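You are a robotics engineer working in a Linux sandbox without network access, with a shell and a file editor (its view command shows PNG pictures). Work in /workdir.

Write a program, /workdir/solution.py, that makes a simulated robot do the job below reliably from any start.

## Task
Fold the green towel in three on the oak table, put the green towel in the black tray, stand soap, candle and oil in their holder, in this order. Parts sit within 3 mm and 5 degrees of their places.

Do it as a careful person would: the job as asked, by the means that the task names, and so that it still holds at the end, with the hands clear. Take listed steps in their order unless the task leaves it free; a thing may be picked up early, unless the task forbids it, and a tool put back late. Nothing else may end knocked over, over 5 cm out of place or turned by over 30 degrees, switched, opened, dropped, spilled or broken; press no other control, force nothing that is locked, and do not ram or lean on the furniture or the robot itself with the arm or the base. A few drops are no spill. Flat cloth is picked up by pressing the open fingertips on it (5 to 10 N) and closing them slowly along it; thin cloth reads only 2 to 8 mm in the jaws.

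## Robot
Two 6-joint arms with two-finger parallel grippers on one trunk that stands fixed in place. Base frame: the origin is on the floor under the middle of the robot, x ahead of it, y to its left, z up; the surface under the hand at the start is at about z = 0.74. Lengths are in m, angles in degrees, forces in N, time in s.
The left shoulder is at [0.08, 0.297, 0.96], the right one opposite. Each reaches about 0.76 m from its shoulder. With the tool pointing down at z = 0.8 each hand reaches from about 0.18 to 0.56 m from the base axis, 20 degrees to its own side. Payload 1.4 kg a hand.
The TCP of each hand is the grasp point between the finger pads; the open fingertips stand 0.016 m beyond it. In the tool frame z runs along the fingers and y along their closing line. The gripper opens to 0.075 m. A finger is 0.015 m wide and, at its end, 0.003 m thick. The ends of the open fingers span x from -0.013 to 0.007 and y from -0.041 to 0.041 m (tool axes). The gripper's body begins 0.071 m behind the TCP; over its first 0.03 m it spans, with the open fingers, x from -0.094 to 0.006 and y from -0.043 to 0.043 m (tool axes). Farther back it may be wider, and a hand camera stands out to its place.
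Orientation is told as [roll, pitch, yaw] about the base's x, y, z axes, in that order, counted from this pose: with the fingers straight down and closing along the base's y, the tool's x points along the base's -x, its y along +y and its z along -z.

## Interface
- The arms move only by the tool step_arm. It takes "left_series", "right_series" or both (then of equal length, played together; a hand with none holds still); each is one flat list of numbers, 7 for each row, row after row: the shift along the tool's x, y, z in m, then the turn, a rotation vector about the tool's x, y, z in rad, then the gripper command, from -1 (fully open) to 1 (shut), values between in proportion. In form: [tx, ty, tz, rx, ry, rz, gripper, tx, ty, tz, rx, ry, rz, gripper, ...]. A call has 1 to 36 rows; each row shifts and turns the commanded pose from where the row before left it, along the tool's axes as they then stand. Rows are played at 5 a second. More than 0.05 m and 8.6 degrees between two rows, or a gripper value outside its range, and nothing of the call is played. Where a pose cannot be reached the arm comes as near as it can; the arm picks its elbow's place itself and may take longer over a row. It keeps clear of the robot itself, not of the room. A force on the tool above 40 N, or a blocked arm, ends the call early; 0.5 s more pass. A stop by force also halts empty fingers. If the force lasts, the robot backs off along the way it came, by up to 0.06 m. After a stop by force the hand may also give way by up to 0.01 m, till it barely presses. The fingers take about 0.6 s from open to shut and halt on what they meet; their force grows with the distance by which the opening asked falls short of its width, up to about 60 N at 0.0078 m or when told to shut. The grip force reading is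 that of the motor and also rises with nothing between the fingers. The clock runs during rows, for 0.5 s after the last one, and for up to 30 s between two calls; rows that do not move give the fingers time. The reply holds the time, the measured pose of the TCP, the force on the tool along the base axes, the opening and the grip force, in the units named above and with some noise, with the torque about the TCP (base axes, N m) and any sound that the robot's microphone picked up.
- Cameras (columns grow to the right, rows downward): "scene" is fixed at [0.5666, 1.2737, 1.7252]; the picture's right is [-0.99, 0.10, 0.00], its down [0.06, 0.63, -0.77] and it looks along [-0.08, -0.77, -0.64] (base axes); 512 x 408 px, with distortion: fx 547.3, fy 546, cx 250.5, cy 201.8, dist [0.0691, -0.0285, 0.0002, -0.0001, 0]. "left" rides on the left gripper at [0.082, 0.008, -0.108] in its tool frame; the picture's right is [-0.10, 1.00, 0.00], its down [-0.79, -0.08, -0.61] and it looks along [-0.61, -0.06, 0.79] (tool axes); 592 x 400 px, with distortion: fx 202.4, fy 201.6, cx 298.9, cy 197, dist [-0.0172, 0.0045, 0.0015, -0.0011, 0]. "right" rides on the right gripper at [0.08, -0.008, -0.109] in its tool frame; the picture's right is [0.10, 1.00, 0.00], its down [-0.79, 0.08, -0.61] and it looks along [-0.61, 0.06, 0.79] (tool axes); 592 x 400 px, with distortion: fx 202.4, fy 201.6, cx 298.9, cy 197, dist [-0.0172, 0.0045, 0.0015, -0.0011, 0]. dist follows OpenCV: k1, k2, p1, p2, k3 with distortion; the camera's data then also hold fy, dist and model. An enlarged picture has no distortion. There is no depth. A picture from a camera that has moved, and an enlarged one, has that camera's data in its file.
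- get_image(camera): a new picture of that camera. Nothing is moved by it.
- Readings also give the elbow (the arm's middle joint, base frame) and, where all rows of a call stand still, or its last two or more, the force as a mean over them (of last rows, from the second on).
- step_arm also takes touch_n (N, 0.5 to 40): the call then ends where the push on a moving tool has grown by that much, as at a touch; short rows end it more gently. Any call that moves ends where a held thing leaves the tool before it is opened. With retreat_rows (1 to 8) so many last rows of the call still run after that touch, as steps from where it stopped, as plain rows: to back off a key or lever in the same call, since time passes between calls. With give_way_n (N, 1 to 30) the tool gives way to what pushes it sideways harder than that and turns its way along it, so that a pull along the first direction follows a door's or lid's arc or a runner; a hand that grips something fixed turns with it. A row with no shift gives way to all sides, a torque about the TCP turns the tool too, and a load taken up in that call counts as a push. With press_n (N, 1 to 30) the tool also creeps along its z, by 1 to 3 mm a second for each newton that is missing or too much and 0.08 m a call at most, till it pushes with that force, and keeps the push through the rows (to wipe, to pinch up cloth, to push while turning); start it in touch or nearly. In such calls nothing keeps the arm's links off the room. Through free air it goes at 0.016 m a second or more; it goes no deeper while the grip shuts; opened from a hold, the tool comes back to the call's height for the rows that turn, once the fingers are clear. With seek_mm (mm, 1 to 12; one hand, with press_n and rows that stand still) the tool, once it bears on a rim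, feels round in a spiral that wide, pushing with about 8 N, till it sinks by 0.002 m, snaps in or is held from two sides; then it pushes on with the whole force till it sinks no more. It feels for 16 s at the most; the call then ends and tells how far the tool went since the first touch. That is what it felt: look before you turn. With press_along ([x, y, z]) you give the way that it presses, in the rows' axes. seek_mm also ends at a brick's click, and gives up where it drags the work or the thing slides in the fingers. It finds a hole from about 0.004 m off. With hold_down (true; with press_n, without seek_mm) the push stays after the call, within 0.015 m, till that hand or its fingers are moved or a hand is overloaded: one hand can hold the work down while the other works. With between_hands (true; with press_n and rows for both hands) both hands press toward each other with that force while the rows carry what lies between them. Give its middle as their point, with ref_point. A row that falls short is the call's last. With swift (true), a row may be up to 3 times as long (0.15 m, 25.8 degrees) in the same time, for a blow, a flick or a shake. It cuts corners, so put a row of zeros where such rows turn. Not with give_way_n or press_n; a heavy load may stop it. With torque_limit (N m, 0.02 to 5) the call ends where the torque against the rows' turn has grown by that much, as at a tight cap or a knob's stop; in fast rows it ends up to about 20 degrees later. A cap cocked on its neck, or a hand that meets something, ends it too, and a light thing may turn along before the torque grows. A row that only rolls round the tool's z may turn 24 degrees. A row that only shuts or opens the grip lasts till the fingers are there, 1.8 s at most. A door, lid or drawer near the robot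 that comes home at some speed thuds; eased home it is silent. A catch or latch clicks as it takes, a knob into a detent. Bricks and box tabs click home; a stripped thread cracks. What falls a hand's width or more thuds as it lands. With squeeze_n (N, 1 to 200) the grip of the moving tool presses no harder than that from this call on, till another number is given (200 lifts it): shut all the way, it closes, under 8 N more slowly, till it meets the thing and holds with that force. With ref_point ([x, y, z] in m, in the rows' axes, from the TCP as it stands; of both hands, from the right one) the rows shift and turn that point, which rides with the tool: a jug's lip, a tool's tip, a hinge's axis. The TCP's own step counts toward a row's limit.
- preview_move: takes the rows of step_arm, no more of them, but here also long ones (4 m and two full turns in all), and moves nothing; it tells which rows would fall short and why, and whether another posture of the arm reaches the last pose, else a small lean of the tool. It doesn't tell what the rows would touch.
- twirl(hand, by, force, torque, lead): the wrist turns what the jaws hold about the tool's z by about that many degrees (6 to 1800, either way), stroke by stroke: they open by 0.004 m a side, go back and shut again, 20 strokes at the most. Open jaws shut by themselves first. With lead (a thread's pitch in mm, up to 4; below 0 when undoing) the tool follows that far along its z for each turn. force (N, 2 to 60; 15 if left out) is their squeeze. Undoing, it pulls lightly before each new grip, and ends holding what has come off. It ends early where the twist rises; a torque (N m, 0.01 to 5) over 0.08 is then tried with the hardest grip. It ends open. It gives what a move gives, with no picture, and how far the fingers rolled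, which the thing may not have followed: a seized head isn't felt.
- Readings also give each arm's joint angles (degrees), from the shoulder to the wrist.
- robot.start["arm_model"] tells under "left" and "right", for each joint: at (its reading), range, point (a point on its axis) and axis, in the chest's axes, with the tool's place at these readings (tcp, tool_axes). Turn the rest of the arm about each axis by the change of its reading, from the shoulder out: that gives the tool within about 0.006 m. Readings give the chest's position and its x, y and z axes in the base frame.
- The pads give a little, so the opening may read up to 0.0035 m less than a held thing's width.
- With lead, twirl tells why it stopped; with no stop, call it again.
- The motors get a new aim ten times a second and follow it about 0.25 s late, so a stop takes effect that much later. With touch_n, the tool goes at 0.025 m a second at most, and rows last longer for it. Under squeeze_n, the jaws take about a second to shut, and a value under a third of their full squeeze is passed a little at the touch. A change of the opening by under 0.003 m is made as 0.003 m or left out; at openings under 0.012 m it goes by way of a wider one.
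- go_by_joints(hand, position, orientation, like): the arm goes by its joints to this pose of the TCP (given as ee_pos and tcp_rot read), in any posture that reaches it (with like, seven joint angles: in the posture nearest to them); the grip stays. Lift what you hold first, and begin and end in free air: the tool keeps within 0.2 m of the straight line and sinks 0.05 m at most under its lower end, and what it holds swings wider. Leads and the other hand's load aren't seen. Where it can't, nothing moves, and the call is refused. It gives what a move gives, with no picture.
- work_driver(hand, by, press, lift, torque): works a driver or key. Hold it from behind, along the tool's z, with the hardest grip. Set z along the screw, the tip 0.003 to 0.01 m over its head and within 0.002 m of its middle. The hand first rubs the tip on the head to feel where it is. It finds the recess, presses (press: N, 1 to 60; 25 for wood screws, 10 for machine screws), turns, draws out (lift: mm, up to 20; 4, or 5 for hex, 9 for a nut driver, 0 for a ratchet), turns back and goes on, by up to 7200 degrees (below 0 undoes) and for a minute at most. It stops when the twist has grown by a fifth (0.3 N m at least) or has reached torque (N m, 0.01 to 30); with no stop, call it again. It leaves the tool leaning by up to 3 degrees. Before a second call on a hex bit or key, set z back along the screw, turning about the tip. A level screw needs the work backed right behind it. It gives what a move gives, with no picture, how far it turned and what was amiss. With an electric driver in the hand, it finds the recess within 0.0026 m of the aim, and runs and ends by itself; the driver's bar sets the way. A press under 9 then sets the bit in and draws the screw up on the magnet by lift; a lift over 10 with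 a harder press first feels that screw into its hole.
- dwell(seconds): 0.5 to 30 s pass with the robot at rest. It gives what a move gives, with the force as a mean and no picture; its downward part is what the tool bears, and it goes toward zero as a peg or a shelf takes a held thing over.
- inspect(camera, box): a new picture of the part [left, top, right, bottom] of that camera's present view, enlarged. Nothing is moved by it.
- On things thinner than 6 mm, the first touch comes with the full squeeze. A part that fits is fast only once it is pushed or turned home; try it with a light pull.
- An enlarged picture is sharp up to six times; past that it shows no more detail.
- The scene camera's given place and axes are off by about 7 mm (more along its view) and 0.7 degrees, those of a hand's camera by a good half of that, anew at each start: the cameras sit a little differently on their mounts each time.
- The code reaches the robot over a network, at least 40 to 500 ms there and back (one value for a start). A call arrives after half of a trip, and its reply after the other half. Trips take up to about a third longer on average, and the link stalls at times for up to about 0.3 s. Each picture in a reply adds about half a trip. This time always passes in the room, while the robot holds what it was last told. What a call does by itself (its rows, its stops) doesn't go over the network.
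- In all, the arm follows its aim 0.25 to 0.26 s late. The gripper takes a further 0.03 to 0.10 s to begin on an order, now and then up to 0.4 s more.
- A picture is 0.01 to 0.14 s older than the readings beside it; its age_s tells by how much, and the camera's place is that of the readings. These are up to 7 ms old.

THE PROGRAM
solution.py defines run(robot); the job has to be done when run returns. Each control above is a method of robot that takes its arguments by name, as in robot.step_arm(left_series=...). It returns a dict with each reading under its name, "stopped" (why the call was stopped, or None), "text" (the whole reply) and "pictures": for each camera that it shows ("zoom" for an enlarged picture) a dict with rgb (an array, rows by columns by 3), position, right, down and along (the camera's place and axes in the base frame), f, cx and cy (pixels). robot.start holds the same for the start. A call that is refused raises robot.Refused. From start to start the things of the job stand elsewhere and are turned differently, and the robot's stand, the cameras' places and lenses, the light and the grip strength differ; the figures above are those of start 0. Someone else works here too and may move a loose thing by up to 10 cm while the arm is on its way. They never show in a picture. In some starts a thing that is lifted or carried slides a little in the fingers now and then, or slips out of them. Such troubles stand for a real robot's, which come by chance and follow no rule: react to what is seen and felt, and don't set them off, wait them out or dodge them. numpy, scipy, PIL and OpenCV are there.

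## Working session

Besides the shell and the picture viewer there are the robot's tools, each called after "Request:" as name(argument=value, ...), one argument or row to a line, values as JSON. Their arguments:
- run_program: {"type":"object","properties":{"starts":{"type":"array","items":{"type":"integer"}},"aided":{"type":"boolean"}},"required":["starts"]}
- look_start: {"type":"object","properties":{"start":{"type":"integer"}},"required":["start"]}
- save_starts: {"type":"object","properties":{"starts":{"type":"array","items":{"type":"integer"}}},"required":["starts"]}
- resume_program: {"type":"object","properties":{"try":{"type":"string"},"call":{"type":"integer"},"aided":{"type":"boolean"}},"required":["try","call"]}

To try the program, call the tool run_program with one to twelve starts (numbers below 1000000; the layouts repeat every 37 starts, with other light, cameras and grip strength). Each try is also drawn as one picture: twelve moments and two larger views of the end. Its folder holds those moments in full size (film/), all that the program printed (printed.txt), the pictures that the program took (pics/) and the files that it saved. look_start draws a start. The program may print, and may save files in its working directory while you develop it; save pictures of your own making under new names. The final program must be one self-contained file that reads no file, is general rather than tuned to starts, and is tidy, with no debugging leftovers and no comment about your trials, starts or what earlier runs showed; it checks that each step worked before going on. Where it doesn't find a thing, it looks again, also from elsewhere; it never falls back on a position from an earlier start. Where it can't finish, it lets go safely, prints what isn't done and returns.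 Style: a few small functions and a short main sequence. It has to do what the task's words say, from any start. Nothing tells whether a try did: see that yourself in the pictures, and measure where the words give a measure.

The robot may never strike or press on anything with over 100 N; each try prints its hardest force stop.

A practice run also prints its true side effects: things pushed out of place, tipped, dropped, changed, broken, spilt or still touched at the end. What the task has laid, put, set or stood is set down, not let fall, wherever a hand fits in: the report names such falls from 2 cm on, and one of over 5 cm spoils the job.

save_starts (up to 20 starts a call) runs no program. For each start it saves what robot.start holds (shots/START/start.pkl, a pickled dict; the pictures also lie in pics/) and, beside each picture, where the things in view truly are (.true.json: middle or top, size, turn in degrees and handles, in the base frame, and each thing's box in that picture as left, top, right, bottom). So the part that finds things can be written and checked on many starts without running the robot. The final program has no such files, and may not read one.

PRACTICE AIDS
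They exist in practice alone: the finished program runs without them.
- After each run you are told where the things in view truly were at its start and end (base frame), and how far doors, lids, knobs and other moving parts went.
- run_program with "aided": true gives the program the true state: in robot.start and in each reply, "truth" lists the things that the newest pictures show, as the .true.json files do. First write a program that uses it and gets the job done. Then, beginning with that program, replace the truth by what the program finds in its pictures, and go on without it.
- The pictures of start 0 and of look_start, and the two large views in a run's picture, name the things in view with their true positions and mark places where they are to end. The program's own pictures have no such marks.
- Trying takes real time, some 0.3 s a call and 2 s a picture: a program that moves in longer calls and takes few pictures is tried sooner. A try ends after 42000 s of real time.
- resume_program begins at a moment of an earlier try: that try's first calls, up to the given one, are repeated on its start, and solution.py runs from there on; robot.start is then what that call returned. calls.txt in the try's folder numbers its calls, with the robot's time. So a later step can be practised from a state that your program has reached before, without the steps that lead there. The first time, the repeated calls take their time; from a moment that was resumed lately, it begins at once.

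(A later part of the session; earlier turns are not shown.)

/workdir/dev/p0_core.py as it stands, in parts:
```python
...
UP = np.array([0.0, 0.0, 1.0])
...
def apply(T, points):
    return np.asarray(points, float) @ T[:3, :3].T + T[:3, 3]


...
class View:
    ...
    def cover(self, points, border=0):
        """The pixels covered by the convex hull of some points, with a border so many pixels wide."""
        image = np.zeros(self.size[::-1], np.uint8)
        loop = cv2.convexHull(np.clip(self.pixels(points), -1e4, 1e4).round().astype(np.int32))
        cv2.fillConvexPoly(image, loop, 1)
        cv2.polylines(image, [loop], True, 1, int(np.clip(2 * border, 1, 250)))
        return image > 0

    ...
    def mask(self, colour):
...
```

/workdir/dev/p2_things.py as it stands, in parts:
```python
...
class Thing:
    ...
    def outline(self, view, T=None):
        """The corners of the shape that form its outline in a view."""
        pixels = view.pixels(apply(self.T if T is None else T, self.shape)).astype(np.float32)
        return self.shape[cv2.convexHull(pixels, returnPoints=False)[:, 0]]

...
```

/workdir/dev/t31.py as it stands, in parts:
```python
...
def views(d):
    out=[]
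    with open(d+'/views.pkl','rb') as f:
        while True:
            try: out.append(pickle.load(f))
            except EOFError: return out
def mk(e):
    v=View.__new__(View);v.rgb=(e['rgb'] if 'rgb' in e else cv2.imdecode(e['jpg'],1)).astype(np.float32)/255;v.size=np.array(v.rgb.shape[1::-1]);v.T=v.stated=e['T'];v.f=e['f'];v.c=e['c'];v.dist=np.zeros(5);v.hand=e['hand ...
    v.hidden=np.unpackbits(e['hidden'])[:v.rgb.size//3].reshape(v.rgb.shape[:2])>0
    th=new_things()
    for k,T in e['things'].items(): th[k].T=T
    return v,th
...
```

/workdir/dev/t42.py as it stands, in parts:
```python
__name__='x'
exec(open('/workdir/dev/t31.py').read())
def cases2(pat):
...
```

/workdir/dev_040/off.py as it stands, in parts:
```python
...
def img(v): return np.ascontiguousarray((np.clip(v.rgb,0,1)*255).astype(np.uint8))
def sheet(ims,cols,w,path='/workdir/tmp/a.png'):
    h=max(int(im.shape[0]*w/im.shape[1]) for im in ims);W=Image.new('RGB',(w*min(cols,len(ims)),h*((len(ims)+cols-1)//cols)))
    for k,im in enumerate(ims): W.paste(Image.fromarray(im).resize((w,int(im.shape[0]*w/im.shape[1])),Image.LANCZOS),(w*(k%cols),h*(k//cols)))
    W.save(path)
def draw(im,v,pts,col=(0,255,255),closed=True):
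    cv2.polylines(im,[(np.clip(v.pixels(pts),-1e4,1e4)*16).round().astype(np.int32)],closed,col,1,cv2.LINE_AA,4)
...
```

```bash
cd /workdir; cat dev/p0_core.py; cat dev/dbg.py
```

```text
"""Fold the towel in three, lay it in the tray, then stand soap, candle and oil in their holder."""
from collections import namedtuple
from functools import cached_property, lru_cache
from itertools import chain, permutations, product

import cv2
import numpy as np
from scipy import ndimage, optimize
from scipy.spatial import ConvexHull, distance
from scipy.spatial.transform import Rotation

TABLE = 0.74
TABLE_SIZE = (0.69, 1.18)
TRAY_SIZE = (0.359, 0.229)
TRAY_FLOOR, TRAY_RIM = TABLE + 0.005, TABLE + 0.022
UP = np.array([0.0, 0.0, 1.0])
DOWN = np.diag([-1.0, 1.0, -1.0])
rad = np.radians


class Failed(Exception):
    """A step did not work."""


# ---------------------------------------------------------------- geometry

def norm(v):
    return float(np.linalg.norm(v))


def unit(v):
    return np.asarray(v, float) / max(norm(v), 1e-12)


def heading(angle):
    return np.array([np.cos(angle), np.sin(angle), 0.0])


def azimuth(v):
    return float(np.arctan2(v[1], v[0]))


def wrap(angle, period=2 * np.pi):
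    return (angle + period / 2) % period - period / 2


def at(point, z):
    return np.array([point[0], point[1], z], float)


def turn(vector):
    return cv2.Rodrigues(np.array(vector, float))[0]


def turn_between(a, b):
    return Rotation.from_matrix(a[:3, :3].T @ b[:3, :3]).as_rotvec()


def pose(p, R=np.eye(3)):
    T = np.eye(4)
    T[:3, :3], T[:3, 3] = R, p
    return T


def motion(x):
    """The pose given by a shift and a rotation vector."""
    return pose(x[:3], turn(x[3:6]))


def upright(p, yaw):
    return pose(p, turn(yaw * UP))


def inverse(T):
    return pose(-T[:3, :3].T @ T[:3, 3], T[:3, :3].T)


def shifted(T, by):
    return pose(T[:3, 3] + by, T[:3, :3])


def blend(a, b, share):
    return pose(a[:3, 3] + share * (b[:3, 3] - a[:3, 3]), a[:3, :3] @ turn(share * turn_between(a, b)))


def apply(T, points):
    return np.asarray(points, float) @ T[:3, :3].T + T[:3, 3]


def tool(yaw, tilt=0.0, toward=None):
    """Tool axes: fingers down, turned by yaw, then leaning by tilt so that they point toward an azimuth."""
    toward = yaw if toward is None else toward
    return turn(tilt * heading(toward - np.pi / 2)) @ turn(yaw * UP) @ DOWN


def outside(T, size, points):
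    """Signed distance in the plane from a rectangle to points; below zero inside it."""
    d = np.abs(apply(inverse(T), points)[..., :2]) - np.array(size[:2]) / 2
    return np.linalg.norm(np.maximum(d, 0), axis=-1) + np.minimum(d.max(-1), 0)


def ring(radius, z, centre=(0, 0), count=32):
    a = np.linspace(0, 2 * np.pi, count, endpoint=False)
    return np.column_stack([centre[0] + radius * np.cos(a), centre[1] + radius * np.sin(a), np.full(count, z)])


def rectangle(size, z=0.0, centre=(0, 0)):
    return np.array([[centre[0] + a * size[0] / 2, centre[1] + b * size[1] / 2, z]
                     for a, b in ((1, 1), (-1, 1), (-1, -1), (1, -1))])


def along_loop(loop, step):
    """Points spread along a closed polygon, and its direction at each."""
    points, ways = [], []
    for a, b in zip(loop, np.roll(loop, -1, 0)):
        count = max(1, round(norm(b - a) / step))
        points += [a + (b - a) * (i + 0.5) / count for i in range(count)]
        ways += [unit(b - a)] * count
    return np.array(points), np.array(ways)


# ---------------------------------------------------------------- kinematics

UPPER_ARM, FOREARM, WRIST_DROP = 0.264, 0.25224, 0.074
WRIST = np.array([-0.044, 0.0, -0.1663])
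FOREARM_KINK = rad(13.76)
JOINT_RANGE = rad([[-140, -60, 26, -88, -88, -118], [140, 118, 146, 88, 88, 118]])


def joints_for(shoulder, T, offsets=0.0):
    """Joint angles for a tool pose, and the degrees left to the nearest limit (below zero: out of reach)."""
    w = apply(T, WRIST) - shoulder
    swing = azimuth(w)
    M = turn(-swing * UP) @ T[:3, :3]
    pitch = np.arctan2(-M[0, 2], -M[2, 2])
    r = np.hypot(w[0], w[1]) - 0.02 + WRIST_DROP * np.sin(pitch)
    h = w[2] + WRIST_DROP * np.cos(pitch)
    c = (r * r + h * h - UPPER_ARM ** 2 - FOREARM ** 2) / (2 * UPPER_ARM * FOREARM)
    bend = np.arccos(np.clip(c, -1, 1))
    lift = np.arctan2(r, h) - np.arctan2(FOREARM * np.sin(bend), UPPER_ARM + FOREARM * np.cos(bend))
    q = np.array([swing, lift, bend, wrap(np.pi + pitch - lift - bend - FOREARM_KINK),
                  np.arcsin(np.clip(M[1, 2], -1, 1)), np.arctan2(-M[1, 0], M[1, 1])])
    slack = np.degrees(min((q - offsets - JOINT_RANGE[0]).min(), (JOINT_RANGE[1] - q + offsets).min()))
    return q, slack - 100 * max(abs(c) - 1, 0)


def pose_for(shoulder, q):
    pitch = q[1] + q[2] + q[3] + FOREARM_KINK - np.pi
    r = 0.02 + UPPER_ARM * np.sin(q[1]) + FOREARM * np.sin(q[1] + q[2]) - WRIST_DROP * np.sin(pitch)
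    h = UPPER_ARM * np.cos(q[1]) + FOREARM * np.cos(q[1] + q[2]) - WRIST_DROP * np.cos(pitch)
    R = turn(q[0] * UP) @ turn([0, pitch, 0]) @ turn([q[4], 0, 0]) @ turn(q[5] * UP) @ DOWN
    return pose(shoulder + r * heading(q[0]) + h * UP - R @ WRIST, R)


# ---------------------------------------------------------------- pictures

WOOD = np.array([1.0, 0.72, 0.42])


def pose_of_picture(picture):
    axes = np.column_stack([picture[key] for key in ("right", "down", "along")])
    return pose(picture["position"], Rotation.from_matrix(axes).as_matrix())


class View:
    """A picture with its camera model and the colour classes of its pixels."""

    def __init__(self, picture, gains=1.0):
        self.rgb = (picture["rgb"] * (np.ones(3) * gains / 255)).astype(np.float32)
        self.size = np.array(self.rgb.shape[1::-1])
        self.stated = self.T = pose_of_picture(picture)
        self.f = np.array([picture["f"], picture.get("fy", picture["f"])], float)
        self.c = np.array([picture["cx"], picture["cy"]], float)
        self.dist = np.array(picture.get("dist", np.zeros(5)), float)
        self.hidden = np.zeros(self.rgb.shape[:2], bool)

    def pixels(self, points, T=None):
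        local = apply(inverse(self.T if T is None else T), points)
        x, y = np.moveaxis(local[..., :2] / np.maximum(local[..., 2:], 1e-3), -1, 0)
        k1, k2, p1, p2, k3 = self.dist
        r2 = np.minimum(x * x + y * y, 4.0)
        gain = 1 + r2 * (k1 + r2 * (k2 + r2 * k3))
        near = r2 < 4.0
        u = x * gain + near * (2 * p1 * x * y + p2 * (r2 + 2 * x * x))
        v = y * gain + near * (2 * p2 * x * y + p1 * (r2 + 2 * y * y))
        return np.stack([u, v], -1) * self.f + self.c

    def rays(self, pixels):
        plain = (np.asarray(pixels, float) - self.c) / self.f
        flat = cv2.undistortPoints(plain.reshape(-1, 1, 2), np.eye(3), self.dist).reshape(plain.shape)
        return np.concatenate([flat, np.ones_like(flat[..., :1])], -1) @ self.T[:3, :3].T

    def on_plane(self, pixels, z=TABLE):
        rays = self.rays(pixels)
        return self.T[:3, 3] + rays * (z - self.T[2, 3]) / np.minimum(rays[..., 2:], -1e-3)

    def shows(self, pixels, border=0):
        return np.all((pixels >= border) & (pixels <= self.size - 1 - border), axis=-1)

    def scale(self, point):
        """Pixels per metre at a point."""
        return self.f[0] / max(apply(inverse(self.T), point)[2], 0.02)

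    def cover(self, points, border=0):
        """The pixels covered by the convex hull of some points, with a border so many pixels wide."""
        image = np.zeros(self.size[::-1], np.uint8)
        loop = cv2.convexHull(np.clip(self.pixels(points), -1e4, 1e4).round().astype(np.int32))
        cv2.fillConvexPoly(image, loop, 1)
        cv2.polylines(image, [loop], True, 1, int(np.clip(2 * border, 1, 250)))
        return image > 0

    @cached_property
    def smooth(self):
        return cv2.split(cv2.GaussianBlur(self.rgb, (0, 0), 0.7))

    @cached_property
    def hsv(self):
        return cv2.split(cv2.cvtColor(cv2.merge(self.smooth), cv2.COLOR_RGB2HSV))

    def mask(self, colour):
        h, s, v = self.hsv
        return {"wood": lambda: (h > 26) & (h < 40) & (s > 0.49) & (s < 0.75) & (v > 0.3),
                "bare": lambda: (h > 22) & (h < 42) & (s > 0.46) & (v > 0.2),
                "black": lambda: (v < 0.2) | ((s < 0.4) & (v < 0.62) & ((h < 50) | (s < 0.15))),
                "towel": lambda: (h > 38) & (h < 170) & (np.log(cv2.merge(self.smooth) + 0.02) @ [-0.62, 1, -0.38] > 0.06),
                "hem": lambda: (h > 20) & (h < 70) & (s > 0.1) & (s < 0.46) & (v > 0.3),
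                "soap": lambda: (h > 265) & (h < 358) & (s > 0.12) & (s < 0.55) & (v > 0.2),
                "candle": lambda: ((h < 21) | (h > 355)) & (s > 0.58) & (v > 0.25),
                "oil": lambda: (h > 205) & (h < 262) & (s > 0.35) & (v > 0.12)}[colour]()

    def contrast(self, name):
        """An image in which the named thing is brighter than what lies round it; the own hand is left out."""
        r, g, b = self.smooth
        image = {"table": lambda: r - b, "tray": lambda: b - r, "holder": lambda: b, "stone": lambda: b / (g + 0.1),
                 "soap": lambda: np.clip(3 * (b - g) / (r + g + b + 0.1), -0.15, 0.12),
                 "candle": lambda: np.clip((r - 1.5 * g) / (r + g + 0.1), -0.03, 0.2),
                 "oil": lambda: np.clip((b - 0.42 * r) / (r + b + 0.04), -1, 0.4)}[name]()
        return np.where(self.hidden, np.nan, image)


def sample(image, pixels):
    """Values of an image at pixels, zero outside of it."""
    pixels = np.clip(pixels, -1e4, 1e4).astype(np.float32)
    grid = pixels if pixels.ndim == 3 else pixels[None]
    values = cv2.remap(np.asarray(image, np.float32), grid, None, cv2.INTER_LINEAR)
    return values if pixels.ndim == 3 else values[0]


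def plan_grid(T, half, step):
    """A square grid of points in the x-y plane of a pose; columns run along its x."""
    line = np.arange(-round(half / step), round(half / step) + 1) * step
    x, y = np.meshgrid(line, line)
    return apply(T, np.stack([x, y, 0 * x], -1))


def white_balance(picture):
    """Gains that give the oak its usual colour in this camera."""
    view = View(picture)
    colours = sample(view.rgb, view.pixels(plan_grid(pose([0.53, -0.1, TABLE]), 0.25, 0.005))).reshape(-1, 3)
    oak = colours[(colours[:, 0] > 1.5 * colours[:, 2]) & (colours[:, 0] > 1.15 * colours[:, 1]) & (colours[:, 0] > 0.3)]
    return WOOD / np.median(oak / oak[:, :1], axis=0) if len(oak) > 50 else np.ones(3)


def blobs(mask, least):
    """Pixel lists of a mask's connected parts, the largest first."""
    count, labels, stats, _ = cv2.connectedComponentsWithStats(mask.astype(np.uint8))
    order = sorted(range(1, count), key=lambda i: -stats[i, cv2.CC_STAT_AREA])
    return [np.argwhere(labels == i)[:, ::-1].astype(float) for i in order if stats[i, cv2.CC_STAT_AREA] >= least]


def hull_middle(pixels):
    """Centre and area of the convex hull of some pixels."""
    m = cv2.moments(cv2.convexHull((pixels - pixels[0]).astype(np.float32)))
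    return pixels[0] + np.array([m["m10"], m["m01"]]) / max(m["m00"], 1e-9), m["m00"]


# ---- development harness (not part of the final program)
import sys, time, pickle, traceback, os
np.set_printoptions(precision=3, suppress=True, linewidth=220)
NAMES={'table':'oak table','tray':'black tray','holder':'stone holder','soap':'guest soap','candle':'votive candle','oil':'bath oil','towel':'green towel'}
class Spy:
    def __init__(s, robot):
        s.r, s.start, s.Refused, s.n, s.truth, s.t0 = robot, robot.start, robot.Refused, 0, {}, time.time()
        s.note(robot.start)
    def note(s, r):
        for t in r.get('truth', []) or []: s.truth[t['name']] = t
    def __getattr__(s, name):
        def call(**kw):
            t = time.time(); r = getattr(s.r, name)(**kw); s.n += 1; s.note(r)
            if 'time' in r and 'left_ee_pos' in r:
                arms = [a for a in ('left', 'right') if a + '_series' in kw]
                extra = [l for l in r['text'].split('\n') if 'short' in l or not l.startswith(('left', 'right', 'chest', 'time', 'stopped'))]
                print('  #%d t=%.0f/%.0f' % (s.n, r['time'], time.time() - s.t0), *['%s%d %s w%.1f F%s' % (a[0].upper(), len(kw[a + '_series']) // 7, np.array(r[a + '_ee_pos']), 1000 * r[a + '_grip_width'], np.round(r[a + '_ft_force']).astype(int)) for a in arms],
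                      {k: v for k, v in kw.items() if 'series' not in k} or '', (r['stopped'] or '')[:110], extra or '', [r[a + '_joint angles'] for a in arms] if 'force on' in (r['stopped'] or '') or 'blocked' in (r['stopped'] or '') or 'short by' in r['text'] else '')
            return r
        return call
def log(*a): print(' '.join(map(str, a)).replace('np.float64', '').replace('array', ''))
def save_state(cell, tag):
    d = dict(n=cell.robot.n, read=[a.read[:3, 3] for a in cell.arms], first=cell.scene.first, errors=[c.errors for c in (cell.left, cell.right, cell.scene)], things={k: t.T for k, t in cell.things.items()},
             opening=[a.opening for a in cell.arms], start=cell.robot.start, extra=getattr(cell, 'extra', {}), lane=cell.lane, home=cell.holder_home, seated={i.name: T for i, T in cell.seated.items()})
    pickle.dump(d, open('state_%s.pkl' % tag, 'wb')); pickle.dump(d, open('state_%s.%d.pkl' % (tag, cell.robot.n), 'wb')); print('STATE', tag, 'call', cell.robot.n)
def load_state(robot, tag):
    """Find the saved state that belongs to this resumed moment."""
    import glob
    now = robot.start
    for f in sorted(glob.glob('/workdir/runs/*/state_%s.*pkl' % tag), reverse=True):
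        d = pickle.load(open(f, 'rb'))
        if 'read' not in d or max(norm(p - now[a + '_ee_pos']) for p, a in zip(d['read'], ('left', 'right'))) > 0.004: continue
        print('loaded', f)
        robot.start = d['start']; cell = Cell(robot); robot.n = d['n']
        for c, e in zip((cell.left, cell.right, cell.scene), d['errors']): c.errors = e
        for k, T in d['things'].items(): cell.things[k].T = T
        cell.holder_home = d.get('home', cell.holder.T)
        for a, o in zip(cell.arms, d['opening']): a.take(now); a.opening = o
        cell.extra, cell.lane, cell.seated = d['extra'], d.get('lane'), {cell.things[n]: T for n, T in d.get('seated', {}).items()}
        return cell
def truth(cell, name):
    return cell.robot.truth.get(NAMES[name])
def mine(cell, p):
    """True points in the calibrated frame."""
    return apply(upright(0, cell.scene.errors[6]), p) + getattr(cell, 'extra', {}).get('gauge', 0)
def report_things(cell):
    cell.extra['gauge'] = 0
    cell.extra['gauge'] = at(np.mean([cell.things[n].T[:3, 3] - mine(cell, truth(cell, n)['centre']) for n in ('soap', 'candle')], 0), 0)
    for n, t in cell.things.items():
        k = truth(cell, n) or (cell.robot.truth.get('guest tray') if n == 'tray' else None)
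        if k and t.T is not None:
            print('   ', n, ((t.T[:2, 3] - mine(cell, k.get('centre', k.get('top')))[:2]) * 1000).round(1),
                  round(wrap(np.degrees(azimuth(t.T[:3, 0]) - cell.scene.errors[6]) - k['yaw'] - (90 if n in ('table', 'tray') else 0), 360 if n == 'holder' else 180), 1))
def img8(v): return np.ascontiguousarray((np.clip(v.rgb if hasattr(v, 'rgb') else v, 0, 1) * 255).astype(np.uint8))
SHOT = [0]
def shot(im, tag):
    SHOT[0] += 1; cv2.imwrite('dbg_%02d_%s.png' % (SHOT[0], tag), (im if getattr(im, 'dtype', 0) == np.uint8 else img8(im))[..., ::-1])
def run(robot):
    sys.stdout = open('log.txt', 'w', buffering=1)
    try: experiment(Spy(robot))
    except Exception: traceback.print_exc(file=sys.stdout); print('EXC', file=sys.stderr)
def corners(cell, tag=None, c=None, size=0.36):
    v = cell.scene.look()
    t = truth(cell, 'towel')
    k = mine(cell, np.array(t['own_corners'])) if t else np.zeros((0, 3))
    if tag:
        m = np.array(c)
        z = cell.scene.zoom(v, [m + d for d in ring(size, 0, count=8) * 0.8] + [m + [0, 0, 0.1]]); im = img8(z)
        for i, p in enumerate(z.pixels(k)): cv2.putText(im, str(i), tuple(np.clip(p, -999, 999).astype(int)), 0, 0.5, (255, 0, 0), 1)
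        shot(im, tag)
    return k
def handshot(arm, tag):
    shot(img8(arm.look())[:300, 100:490].copy(), tag)
def show_plan(cell, plan, tag, marks=()):
    """Top view: robot at the bottom, its left on the left."""
    im = np.zeros((*plan.grid.shape[:2], 3), np.uint8)
    for v in plan.views:
        px = v.pixels(plan.grid); ok = v.shows(px, 1) & (sample(hidden_by_arms(cell, v), px) < 0.5); im[ok] = img8(sample(v.rgb, px))[ok]
    cv2.drawContours(im, cv2.findContours(plan.mask.astype(np.uint8), cv2.RETR_LIST, cv2.CHAIN_APPROX_NONE)[0], -1, (0, 0, 255), 1)
    px = lambda p: tuple(int(round(a)) for a in plan.cell_of(p))
    for tip in plan.tips: cv2.line(im, px(tip.point), px(tip.point + 0.03 * tip.inward), (0, 255, 255), 1)
    for p in marks: cv2.circle(im, px(p), 7, (255, 255, 255), 1)
    t = truth(cell, 'towel')
    if t:
        for i, p in enumerate(mine(cell, np.array(t['own_corners']))): cv2.circle(im, px(p), 2, (255, 0, 0) if p[2] < 0.76 else (255, 0, 255), -1)
    shot(np.ascontiguousarray(im.transpose(1, 0, 2)[::-1, ::-1]), tag)
def true_pose(cell, thing):
    k = truth(cell, thing.name)
    if k and 'gauge' in cell.extra: return upright(mine(cell, k.get('centre', k.get('top'))), rad(k.get('yaw', 0)) + cell.scene.errors[6])
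def true_error(cell, thing):
    T = true_pose(cell, thing)
    if T is not None: return np.r_[1000 * (thing.middle - T[:3, 3]), wrap(np.degrees(azimuth(thing.T[:3, 0]) - azimuth(T[:3, 0])), 180) * (thing.name in ('soap', 'holder'))].round(1)
def true_in_holder(cell, item):
    H, T = true_pose(cell, cell.holder), true_pose(cell, item)
    if T is not None:
        R = inverse(H) @ T; return item.name, (1000 * (R[:2, 3] - SEATS[item.name])).round(1), round(T[2, 3] - item.size[2] / 2 - TABLE, 4), round(wrap(np.degrees(azimuth(R[:3, 0])), 180), 1)
def show_fit(view, things, tag):
    im = img8(view); im[view.hidden] //= 2
    for t in things:
        loops = [t.outline(view)] + ([rectangle(s, PLATE + h, SEATS[n]) if not r else ring(r, PLATE + h, SEATS[n]) for n, (s, r, h) in RIMS.items()] if t.name == 'holder' else [])
        for l in loops: cv2.polylines(im, [(np.clip(view.pixels(apply(t.T, l)), -1e4, 1e4) * 16).round().astype(np.int32)], True, (0, 255, 255), 1, cv2.LINE_AA, 4)
    shot(im, tag)
def in_tray(cell):
    t = truth(cell, 'towel')
    if not t: return ''
    F = true_pose(cell, cell.tray); F = F if F is not None else cell.tray.T @ upright(0, np.pi / 2)
    return (1000 * apply(inverse(F), mine(cell, t['centre']))[:2]).round()
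def attempt(f, *a):
    try: return f(*a) or True
    except Failed as e: print('FAILED', f.__name__, e, [x.name for x in traceback.extract_tb(e.__traceback__)][1:])
def grips(cell):
    if 'truth' not in cell.robot.start: return ''
    k = corners(cell); out = []
    for a in filter(holds_cloth, cell.arms):
        d = np.linalg.norm(k - a.tip, axis=1); out.append('%s:c%d@%d' % (a.name[0], d.argmin(), 1000 * d.min()))
    return ' '.join(out)
def pack_truth(cell):
    t = truth(cell, 'towel')
    if not t: return ''
    k = mine(cell, np.array(t['own_corners'])); lo = k[np.argsort(k[:, 2])[:2]]; e = lo[0] - lo[1]; F = upright(at(lo.mean(0), TABLE), azimuth(e))
    k = apply(inverse(F), k[np.argsort(k[:, 2])]); k[:, 1] = abs(k[:, 1])
    return (1000 * k).round().astype(int).tolist(), t['lies_open'], t['top_z']
def dump(cell, tag, view, thing):
    with open('views.pkl', 'ab') as f:
        pickle.dump(dict(tag=tag, name=thing.name, jpg=cv2.imencode('.jpg', img8(view), [1, 97, cv2.IMWRITE_JPEG_SAMPLING_FACTOR, cv2.IMWRITE_JPEG_SAMPLING_FACTOR_444])[1], T=view.T, f=view.f, c=view.c, hidden=np.packbits(view.hidden), hand=getattr(view, 'hand', None), things={k: t.T for k, t in cell.things.items()}, true=true_pose(cell, thing), raw=truth(cell, thing.name)), f)
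def in_lane(cell):
    if 'truth' not in cell.robot.start: return ''
    k = apply(inverse(cell.lane), corners(cell)); k = k[np.argsort(k[:, 2])]
    k = np.vstack([p[np.argsort(-p[:, 1])] for p in (k[:2], k[2:])])
    return (1000 * k).round().astype(int).tolist()
def start_number(robot):
    p = np.array(robot.start['pictures']['scene']['position'])
    return min(map(int, os.listdir('/workdir/shots')), key=lambda n: norm(p - pickle.load(open('/workdir/shots/%d/start.pkl' % n, 'rb'))['pictures']['scene']['position']))
def quick_cell(robot):
    """A cell with the calibration of an earlier run of the same start."""
    import glob
    cell = Cell(robot); cell.extra = {}; print('START', start_number(robot))
    for f in sorted(glob.glob('/workdir/runs/*/state_cal.pkl'), reverse=True):
        d = pickle.load(open(f, 'rb'))
        if 'first' in d and np.allclose(d['first'], cell.scene.first) and len(d['errors'][0]) == len(cell.left.errors):
            for c, e in zip((cell.left, cell.right, cell.scene), d['errors']): c.errors = e
            for k, T in d['things'].items(): cell.things[k].T = T
            cell.extra = d['extra']; break
    else:
        persist(cell, get_bearings, 3)
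        if 'truth' in robot.start: report_things(cell)
    cell.holder_home = cell.holder.T
    save_state(cell, 'cal')
    return cell
def hang_shot(cell, holder, tag):
    arm = holder.other; ims = []
    for place in ([0.3, 0.28 * arm.side, holder.tip[2] - 0.17], [0.58, 0.25 * arm.side, holder.tip[2] - 0.17]):
        place = np.array(place); toward = azimuth(holder.tip - place)
        T = max((pose(place, tool(toward + rad(d), rad(t))) for d in (0, 10, -10, 20, -20) for t in (105, 95)), key=lambda T: min(arm.slack(T), 3))
        try: move({arm: arm.arc(T)}, rest=1)
        except Failed: pass
        ims.append(img8(arm.look())[:290, 170:430][::-1, ::-1])
    shot(np.ascontiguousarray(np.hstack(ims)), tag)
    log('CORNERS', tag, (1000 * (corners(cell) - holder.tip)).round().astype(int).tolist())
def tauten(cell, n=10):
    L, R = cell.arms; pulls = []; d = unit(at(L.tip - R.tip, 0)); out = []
    for i in range(n):
        r = cell.robot.step_arm(left_series=[*(L.read[:3, :3].T @ d * 0.004), 0, 0, 0, 1] + [0, 0, 0, 0, 0, 0, 1], right_series=[*(R.read[:3, :3].T @ d * -0.004), 0, 0, 0, 1] + [0, 0, 0, 0, 0, 0, 1])
        L.take(r); R.take(r); pulls.append((np.array(r['right_ft_force']) - r['left_ft_force']) @ d / 2)
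        out.append('%.3f:%.1f' % (norm(L.tip - R.tip), pulls[-1]))
        if pulls[-1] > min(pulls) + 3.5: break
    print('tauten', *out)
    return norm(L.tip - R.tip)
def corner_error(cell, p):
    t = truth(cell, 'towel')
    if not t: return ''
    k = mine(cell, np.array(t['own_corners'])); return (1000 * (p - k[np.linalg.norm(k - p, axis=1).argmin()])).round().astype(int)
```

```bash
cd /workdir; cat dev/t31.py | head -40; cat dev/off.py; cat dev/grid.py; cat dev/x20.py; cat dev/x22.py; cat dev/x19.py; ls runs | awk -F_ '{print $1}' | sort | uniq -c | tail -12
```

```text
exec(open('/workdir/dev/off.py').read())
import re
def views(d):
    out=[]
    with open(d+'/views.pkl','rb') as f:
        while True:
            try: out.append(pickle.load(f))
            except EOFError: return out
def mk(e):
    v=View.__new__(View);v.rgb=(e['rgb'] if 'rgb' in e else cv2.imdecode(e['jpg'],1)).astype(np.float32)/255;v.size=np.array(v.rgb.shape[1::-1]);v.T=v.stated=e['T'];v.f=e['f'];v.c=e['c'];v.dist=np.zeros(5);v.hand=e['hand']
    v.hidden=np.unpackbits(e['hidden'])[:v.rgb.size//3].reshape(v.rgb.shape[:2])>0
    th=new_things()
    for k,T in e['things'].items(): th[k].T=T
    return v,th
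def cases(pat):
  for d in sorted(glob.glob('/workdir/runs/%s_start*'%pat)):
    if not glob.glob(d+'/views.pkl'): continue
    V=views(d);parts=re.split(r'\nholder ',open(d+'/log.txt').read())[1:]
    for i,p in zip([i for i,e in enumerate(V) if e['tag']=='seat'],parts):
        taps=[np.array(t.split(),float) for t in re.findall(r'\ntap \[[^]]*\] \[([^]]*)\]',p.split('PLAN')[0])]
        if taps and 'SEATED' in p.split('PLAN')[0]: yield d[14:].replace('_start','s'),V[i-1],V[i],taps
if __name__=='__main__':
  E=[]
  for d,h,s,taps in cases('03[78]'):
    v,th=mk(h);it=th[h['name']];T0=it.T
    a=refine(it,v,(0.012,0.006,0.003,0.0015),(0.002,0.002,0.003,0,0,0.02*(it.name=='soap')));di=1000*(it.T-T0)[:3,3];yi=np.degrees(turn_between(T0,it.T))[2]
    v,th=mk(s);H=th['holder'];T0=H.T
    b=refine(H,v,(0.006,0.003,0.0015),(0.003,0.003,0.003,0,0,0.03));P=[*SEATS[it.name],PLATE];dh=1000*(apply(H.T,P)-apply(T0,P))
    E.append(np.r_[taps[-1],taps[-1]-(dh-di)])
    print(d,it.name[:4],len(taps),'%.2f %.2f'%(a,b),di.round(1),dh.round(1),'pred',(dh-di).round(1),'was',taps[-1],round(yi,1))
  print(np.sqrt(np.mean(np.square(E),0)),np.median(np.abs(E),0))
# offline helpers
import glob
exec(''.join(open(f).read() for f in sorted(glob.glob('/workdir/dev/p[0-9]_*.py'))))
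import pickle,json,time,sys
from PIL import Image
np.set_printoptions(precision=3,suppress=True,linewidth=220)
NAMES={'table':'oak table','tray':'black tray','holder':'stone holder','soap':'guest soap','candle':'votive candle','oil':'bath oil','towel':'green towel'}
def load(d):
    out=[]
    with open(d+'/dump.pkl','rb') as f:
        while True:
            try: out.append(pickle.load(f))
            except EOFError: return out
class Fake:
    def __init__(s,start): s.start=start
def img(v): return np.ascontiguousarray((np.clip(v.rgb,0,1)*255).astype(np.uint8))
def sheet(ims,cols,w,path='/workdir/tmp/a.png'):
    h=max(int(im.shape[0]*w/im.shape[1]) for im in ims);W=Image.new('RGB',(w*min(cols,len(ims)),h*((len(ims)+cols-1)//cols)))
    for k,im in enumerate(ims): W.paste(Image.fromarray(im).resize((w,int(im.shape[0]*w/im.shape[1])),Image.LANCZOS),(w*(k%cols),h*(k//cols)))
    W.save(path)
def draw(im,v,pts,col=(0,255,255),closed=True):
    cv2.polylines(im,[(np.clip(v.pixels(pts),-1e4,1e4)*16).round().astype(np.int32)],closed,col,1,cv2.LINE_AA,4)
def true_things(truth):
    th=new_things();tr={t['name']:t for t in truth}
    for n,t in th.items():
        k=tr.get(NAMES[n]) or (tr.get('guest tray') if n=='tray' else None)
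        if k: t.T=upright(at(k.get('centre',k.get('top')),TABLE),rad(k['yaw']+(90 if n in('table','tray') else 0)))
    return th
def picture(f):
    p=json.load(open(f[:-4]+'.json'));p['rgb']=np.asarray(Image.open(f).convert('RGB'));return p
def fake_cell(st): return Cell(Fake(pickle.load(open(f'/workdir/shots/{st}/start.pkl','rb'))))
def run_cell(d,tag='cal'):
    s=pickle.load(open(f'{d}/state_{tag}.pkl','rb')); c=Cell(Fake(s['start']))
    for cam,e in zip((c.left,c.right,c.scene),s['errors']): cam.errors=e
    for k,T in s['things'].items(): c.things[k].T=T
    return c
import sys,glob,os,fnmatch
from PIL import Image, ImageDraw
# usage: grid.py run starts|all 'tags' w cols  -> tmp/a.png ; all pictures in one flow
run=sys.argv[1].zfill(3);st=sys.argv[2];pats=sys.argv[3].split(',');w=int(sys.argv[4]);cols=int(sys.argv[5])
ds=sorted(glob.glob('/workdir/runs/%s_*'%run)) if st=='all' else [d for s in st.split(',') for d in glob.glob('/workdir/runs/%s_start%s'%(run,s))]
fs=[f for d in ds for f in sorted(glob.glob(d+'/dbg_*.png')) if any(fnmatch.fnmatch(os.path.basename(f)[4:-4].split('_',1)[1],p) for p in pats)]
h=int(w*0.8);W=Image.new('RGB',(w*min(cols,len(fs)),h*-(-len(fs)//cols)))
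for k,f in enumerate(fs):
    im=Image.open(f).convert('RGB');s=min(w/im.width,h/im.height);im=im.resize((int(im.width*s),int(im.height*s)),Image.LANCZOS);ImageDraw.Draw(im).text((3,3),f.split('/')[3][4:].replace('start','s')+' '+os.path.basename(f)[4:-4],fill=(255,255,0));W.paste(im,(w*(k%cols),h*(k//cols)))
W.save('/workdir/tmp/a.png');print(W.size)
def experiment(robot):
    cell = quick_cell(robot)
    if persist(cell, clear_lane, 4):
        persist(cell, do_towel, 3); save_state(cell, 'towel')
    cell.heap = cell.heap[:0]
    while len(cell.seated) < 3 and persist(cell, do_item, 5): pass
    park(*cell.arms); cell.scene.look()
    log('RESULT', [true_in_holder(cell, cell.things[n]) for n in ITEMS], pack_truth(cell), in_tray(cell))
def lay_down(cell, item):
    for place in free_places(cell, item, False):
        for k in (1, 4, 7, 10):
            start, item.T = item.T, upright(place, 0); goal = resting_poses(item)[-k]; item.T = start
            transfer = best_transfer(cell, item, item.T, goal)
            if transfer:
                log('LAY', item.name, place[:2], k); return set_on_table(cell, transfer.arm, item, pick(cell, item, transfer), goal)
    log('NOLAY', item.name)
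def experiment(robot):
    cell = quick_cell(robot)
    plan = find_towel(cell)
    cell.lane, cell.heap = choose_lane(cell), plan.grid[::6, ::6][plan.mask[::6, ::6]] + 0.04 * UP
    if start_number(robot) not in (46, 62, 69):
        attempt(lay_down, cell, cell.items[start_number(robot) % 3]); set_jaws(cell.arms, WIDEST, squeeze_n=200); park(*cell.arms); save_state(cell, 'laid')
    while len(cell.seated) < 3 and persist(cell, do_item, 4): pass
    park(*cell.arms); cell.scene.look()
    log('RESULT', [true_in_holder(cell, cell.things[n]) for n in ITEMS])
def experiment(robot):
    cell = quick_cell(robot); cell.lane = choose_lane(cell)
    i = [3,10,12,15,16,19,24,26,28,29,30,36].index(start_number(robot))
    a, b = (10, 30, 45)[i % 3], (70, 90, 110)[i // 4]
    log('VARIANT', a, b)
    def go():
        T = fold_towel(cell, a)
        cell.extra['pack'] = T; save_state(cell, 'pack')
        lay_in_tray(cell, lift_folded(cell, T), b)
        log('DONE', lies_in_tray(cell))
    attempt(go)
      8 030
     12 031
     11 032
     11 033
     11 034
     12 035
     12 036
     12 037
     12 038
      1 039
     12 040
     12 043
```

```bash
cd /workdir; cat > dev/t43.py <<'EOF'
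exec(open('/workdir/dev/t31.py').read().split("if __name__")[0])
ims=[]
for d in sorted(glob.glob('/workdir/runs/043_start*')):
    for e in views(d):
        if e['tag']=='placed' and e['name']=='oil':
            v,th=mk(e); im=img(v); im[v.hidden]=im[v.hidden]*0.7
            draw(im,v,apply(th['oil'].T,th['oil'].outline(v)))
            cv2.putText(im,d[-2:],(5,20),0,0.7,(255,255,0),2)
            s=max(im.shape[:2]); z=np.zeros((s,s,3),np.uint8); z[:im.shape[0],:im.shape[1]]=im; ims.append(z)
sheet(ims,6,250)
EOF
python dev/t43.py
```

```text
(no output)
```

View /workdir/tmp/a.png

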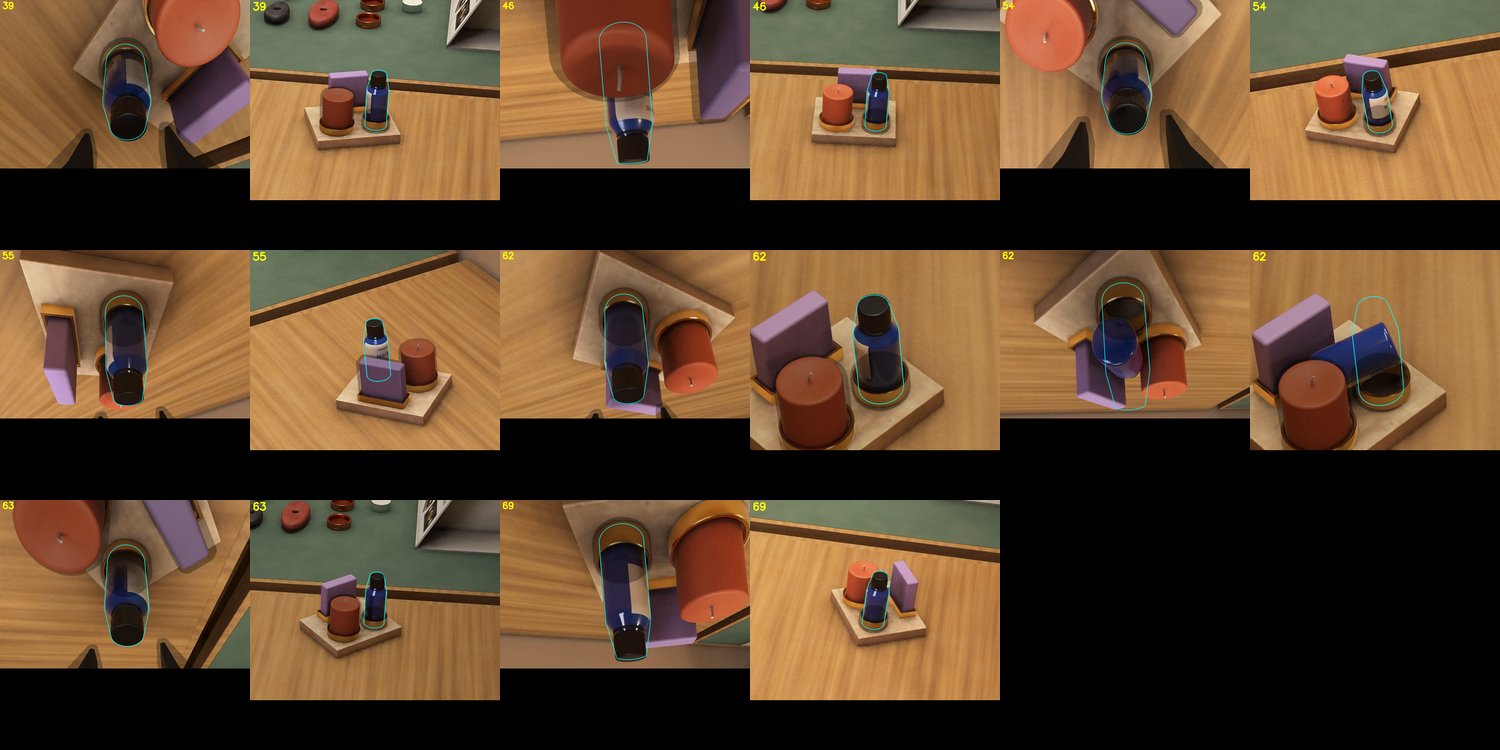

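```bash
cd /workdir; cat > dev/t44.py <<'EOF'
exec(open('/workdir/dev/t31.py').read().split("if __name__")[0])
R={}
for d in sorted(glob.glob('/workdir/runs/04[03]_start*')+glob.glob('/workdir/runs/038_start*')):
    if not glob.glob(d+'/views.pkl'): continue
    for e in views(d):
        if e['tag']=='placed':
            v,th=mk(e); it=th[e['name']]
            top=it.shape[it.shape[:,2]>it.size[2]-0.003]; top=np.vstack([top,top-0.015*UP])
            w=v.cover(apply(it.T,top))&~v.hidden
            m=v.mask(it.name) if it.name!='oil' else v.mask('black')&~v.mask('oil')
            R.setdefault((it.name,'scene' if e['hand'] is None else 'hand'),[]).append((round(float(m[w].sum()/max(w.sum(),50)),2),d[14:].replace('_start','s'),round(float(w.sum()/v.cover(apply(it.T,top)).sum()),1)))
for k,r in R.items(): print(k,len(r),sorted(r)[:9])
EOF
python dev/t44.py
```

```text
('soap', 'hand') 29 [(0.78, '038s11', 1.0), (0.81, '040s25', 1.0), (0.84, '040s18', 0.7), (0.84, '043s55', 0.7), (0.85, '038s18', 1.0), (0.86, '043s63', 0.3), (0.88, '043s46', 0.7), (0.9, '038s21', 1.0), (0.9, '040s35', 0.4)]
('candle', 'hand') 27 [(0.9, '038s14', 1.0), (0.94, '040s27', 0.6), (0.95, '043s46', 0.8), (0.97, '038s21', 1.0), (0.97, '038s6', 1.0), (0.97, '040s33', 0.5), (0.97, '040s34', 0.5), (0.97, '043s54', 0.4), (0.98, '038s18', 1.0)]
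('oil', 'hand') 26 [(0.04, '040s2', 0.8), (0.04, '043s62', 1.0), (0.85, '043s46', 1.0), (0.87, '040s17', 0.9), (0.88, '038s5', 1.0), (0.88, '043s69', 1.0), (0.92, '040s22', 1.0), (0.93, '040s33', 1.0), (0.93, '043s54', 0.9)]
('soap', 'scene') 23 [(0.85, '043s61', 0.1), (0.89, '043s62', 1.0), (0.93, '043s63', 1.0), (0.94, '043s39', 1.0), (0.94, '043s54', 0.8), (0.94, '043s62', 1.0), (0.94, '043s62', 1.0), (0.94, '043s62', 1.0), (0.95, '043s39', 0.9)]
('candle', 'scene') 15 [(0.94, '043s39', 0.9), (0.95, '043s46', 0.9), (0.95, '043s63', 0.9), (0.95, '043s69', 0.6), (0.96, '043s39', 0.9), (0.96, '043s46', 0.9), (0.97, '043s55', 0.8), (0.97, '043s55', 0.8), (0.97, '043s63', 0.9)]
('oil', 'scene') 8 [(0.01, '043s62', 1.0), (0.85, '043s69', 1.0), (0.9, '043s55', 1.0), (0.91, '043s63', 1.0), (0.92, '043s46', 1.0), (0.93, '043s39', 1.0), (0.95, '043s54', 1.0), (0.99, '043s62', 1.0)]
```

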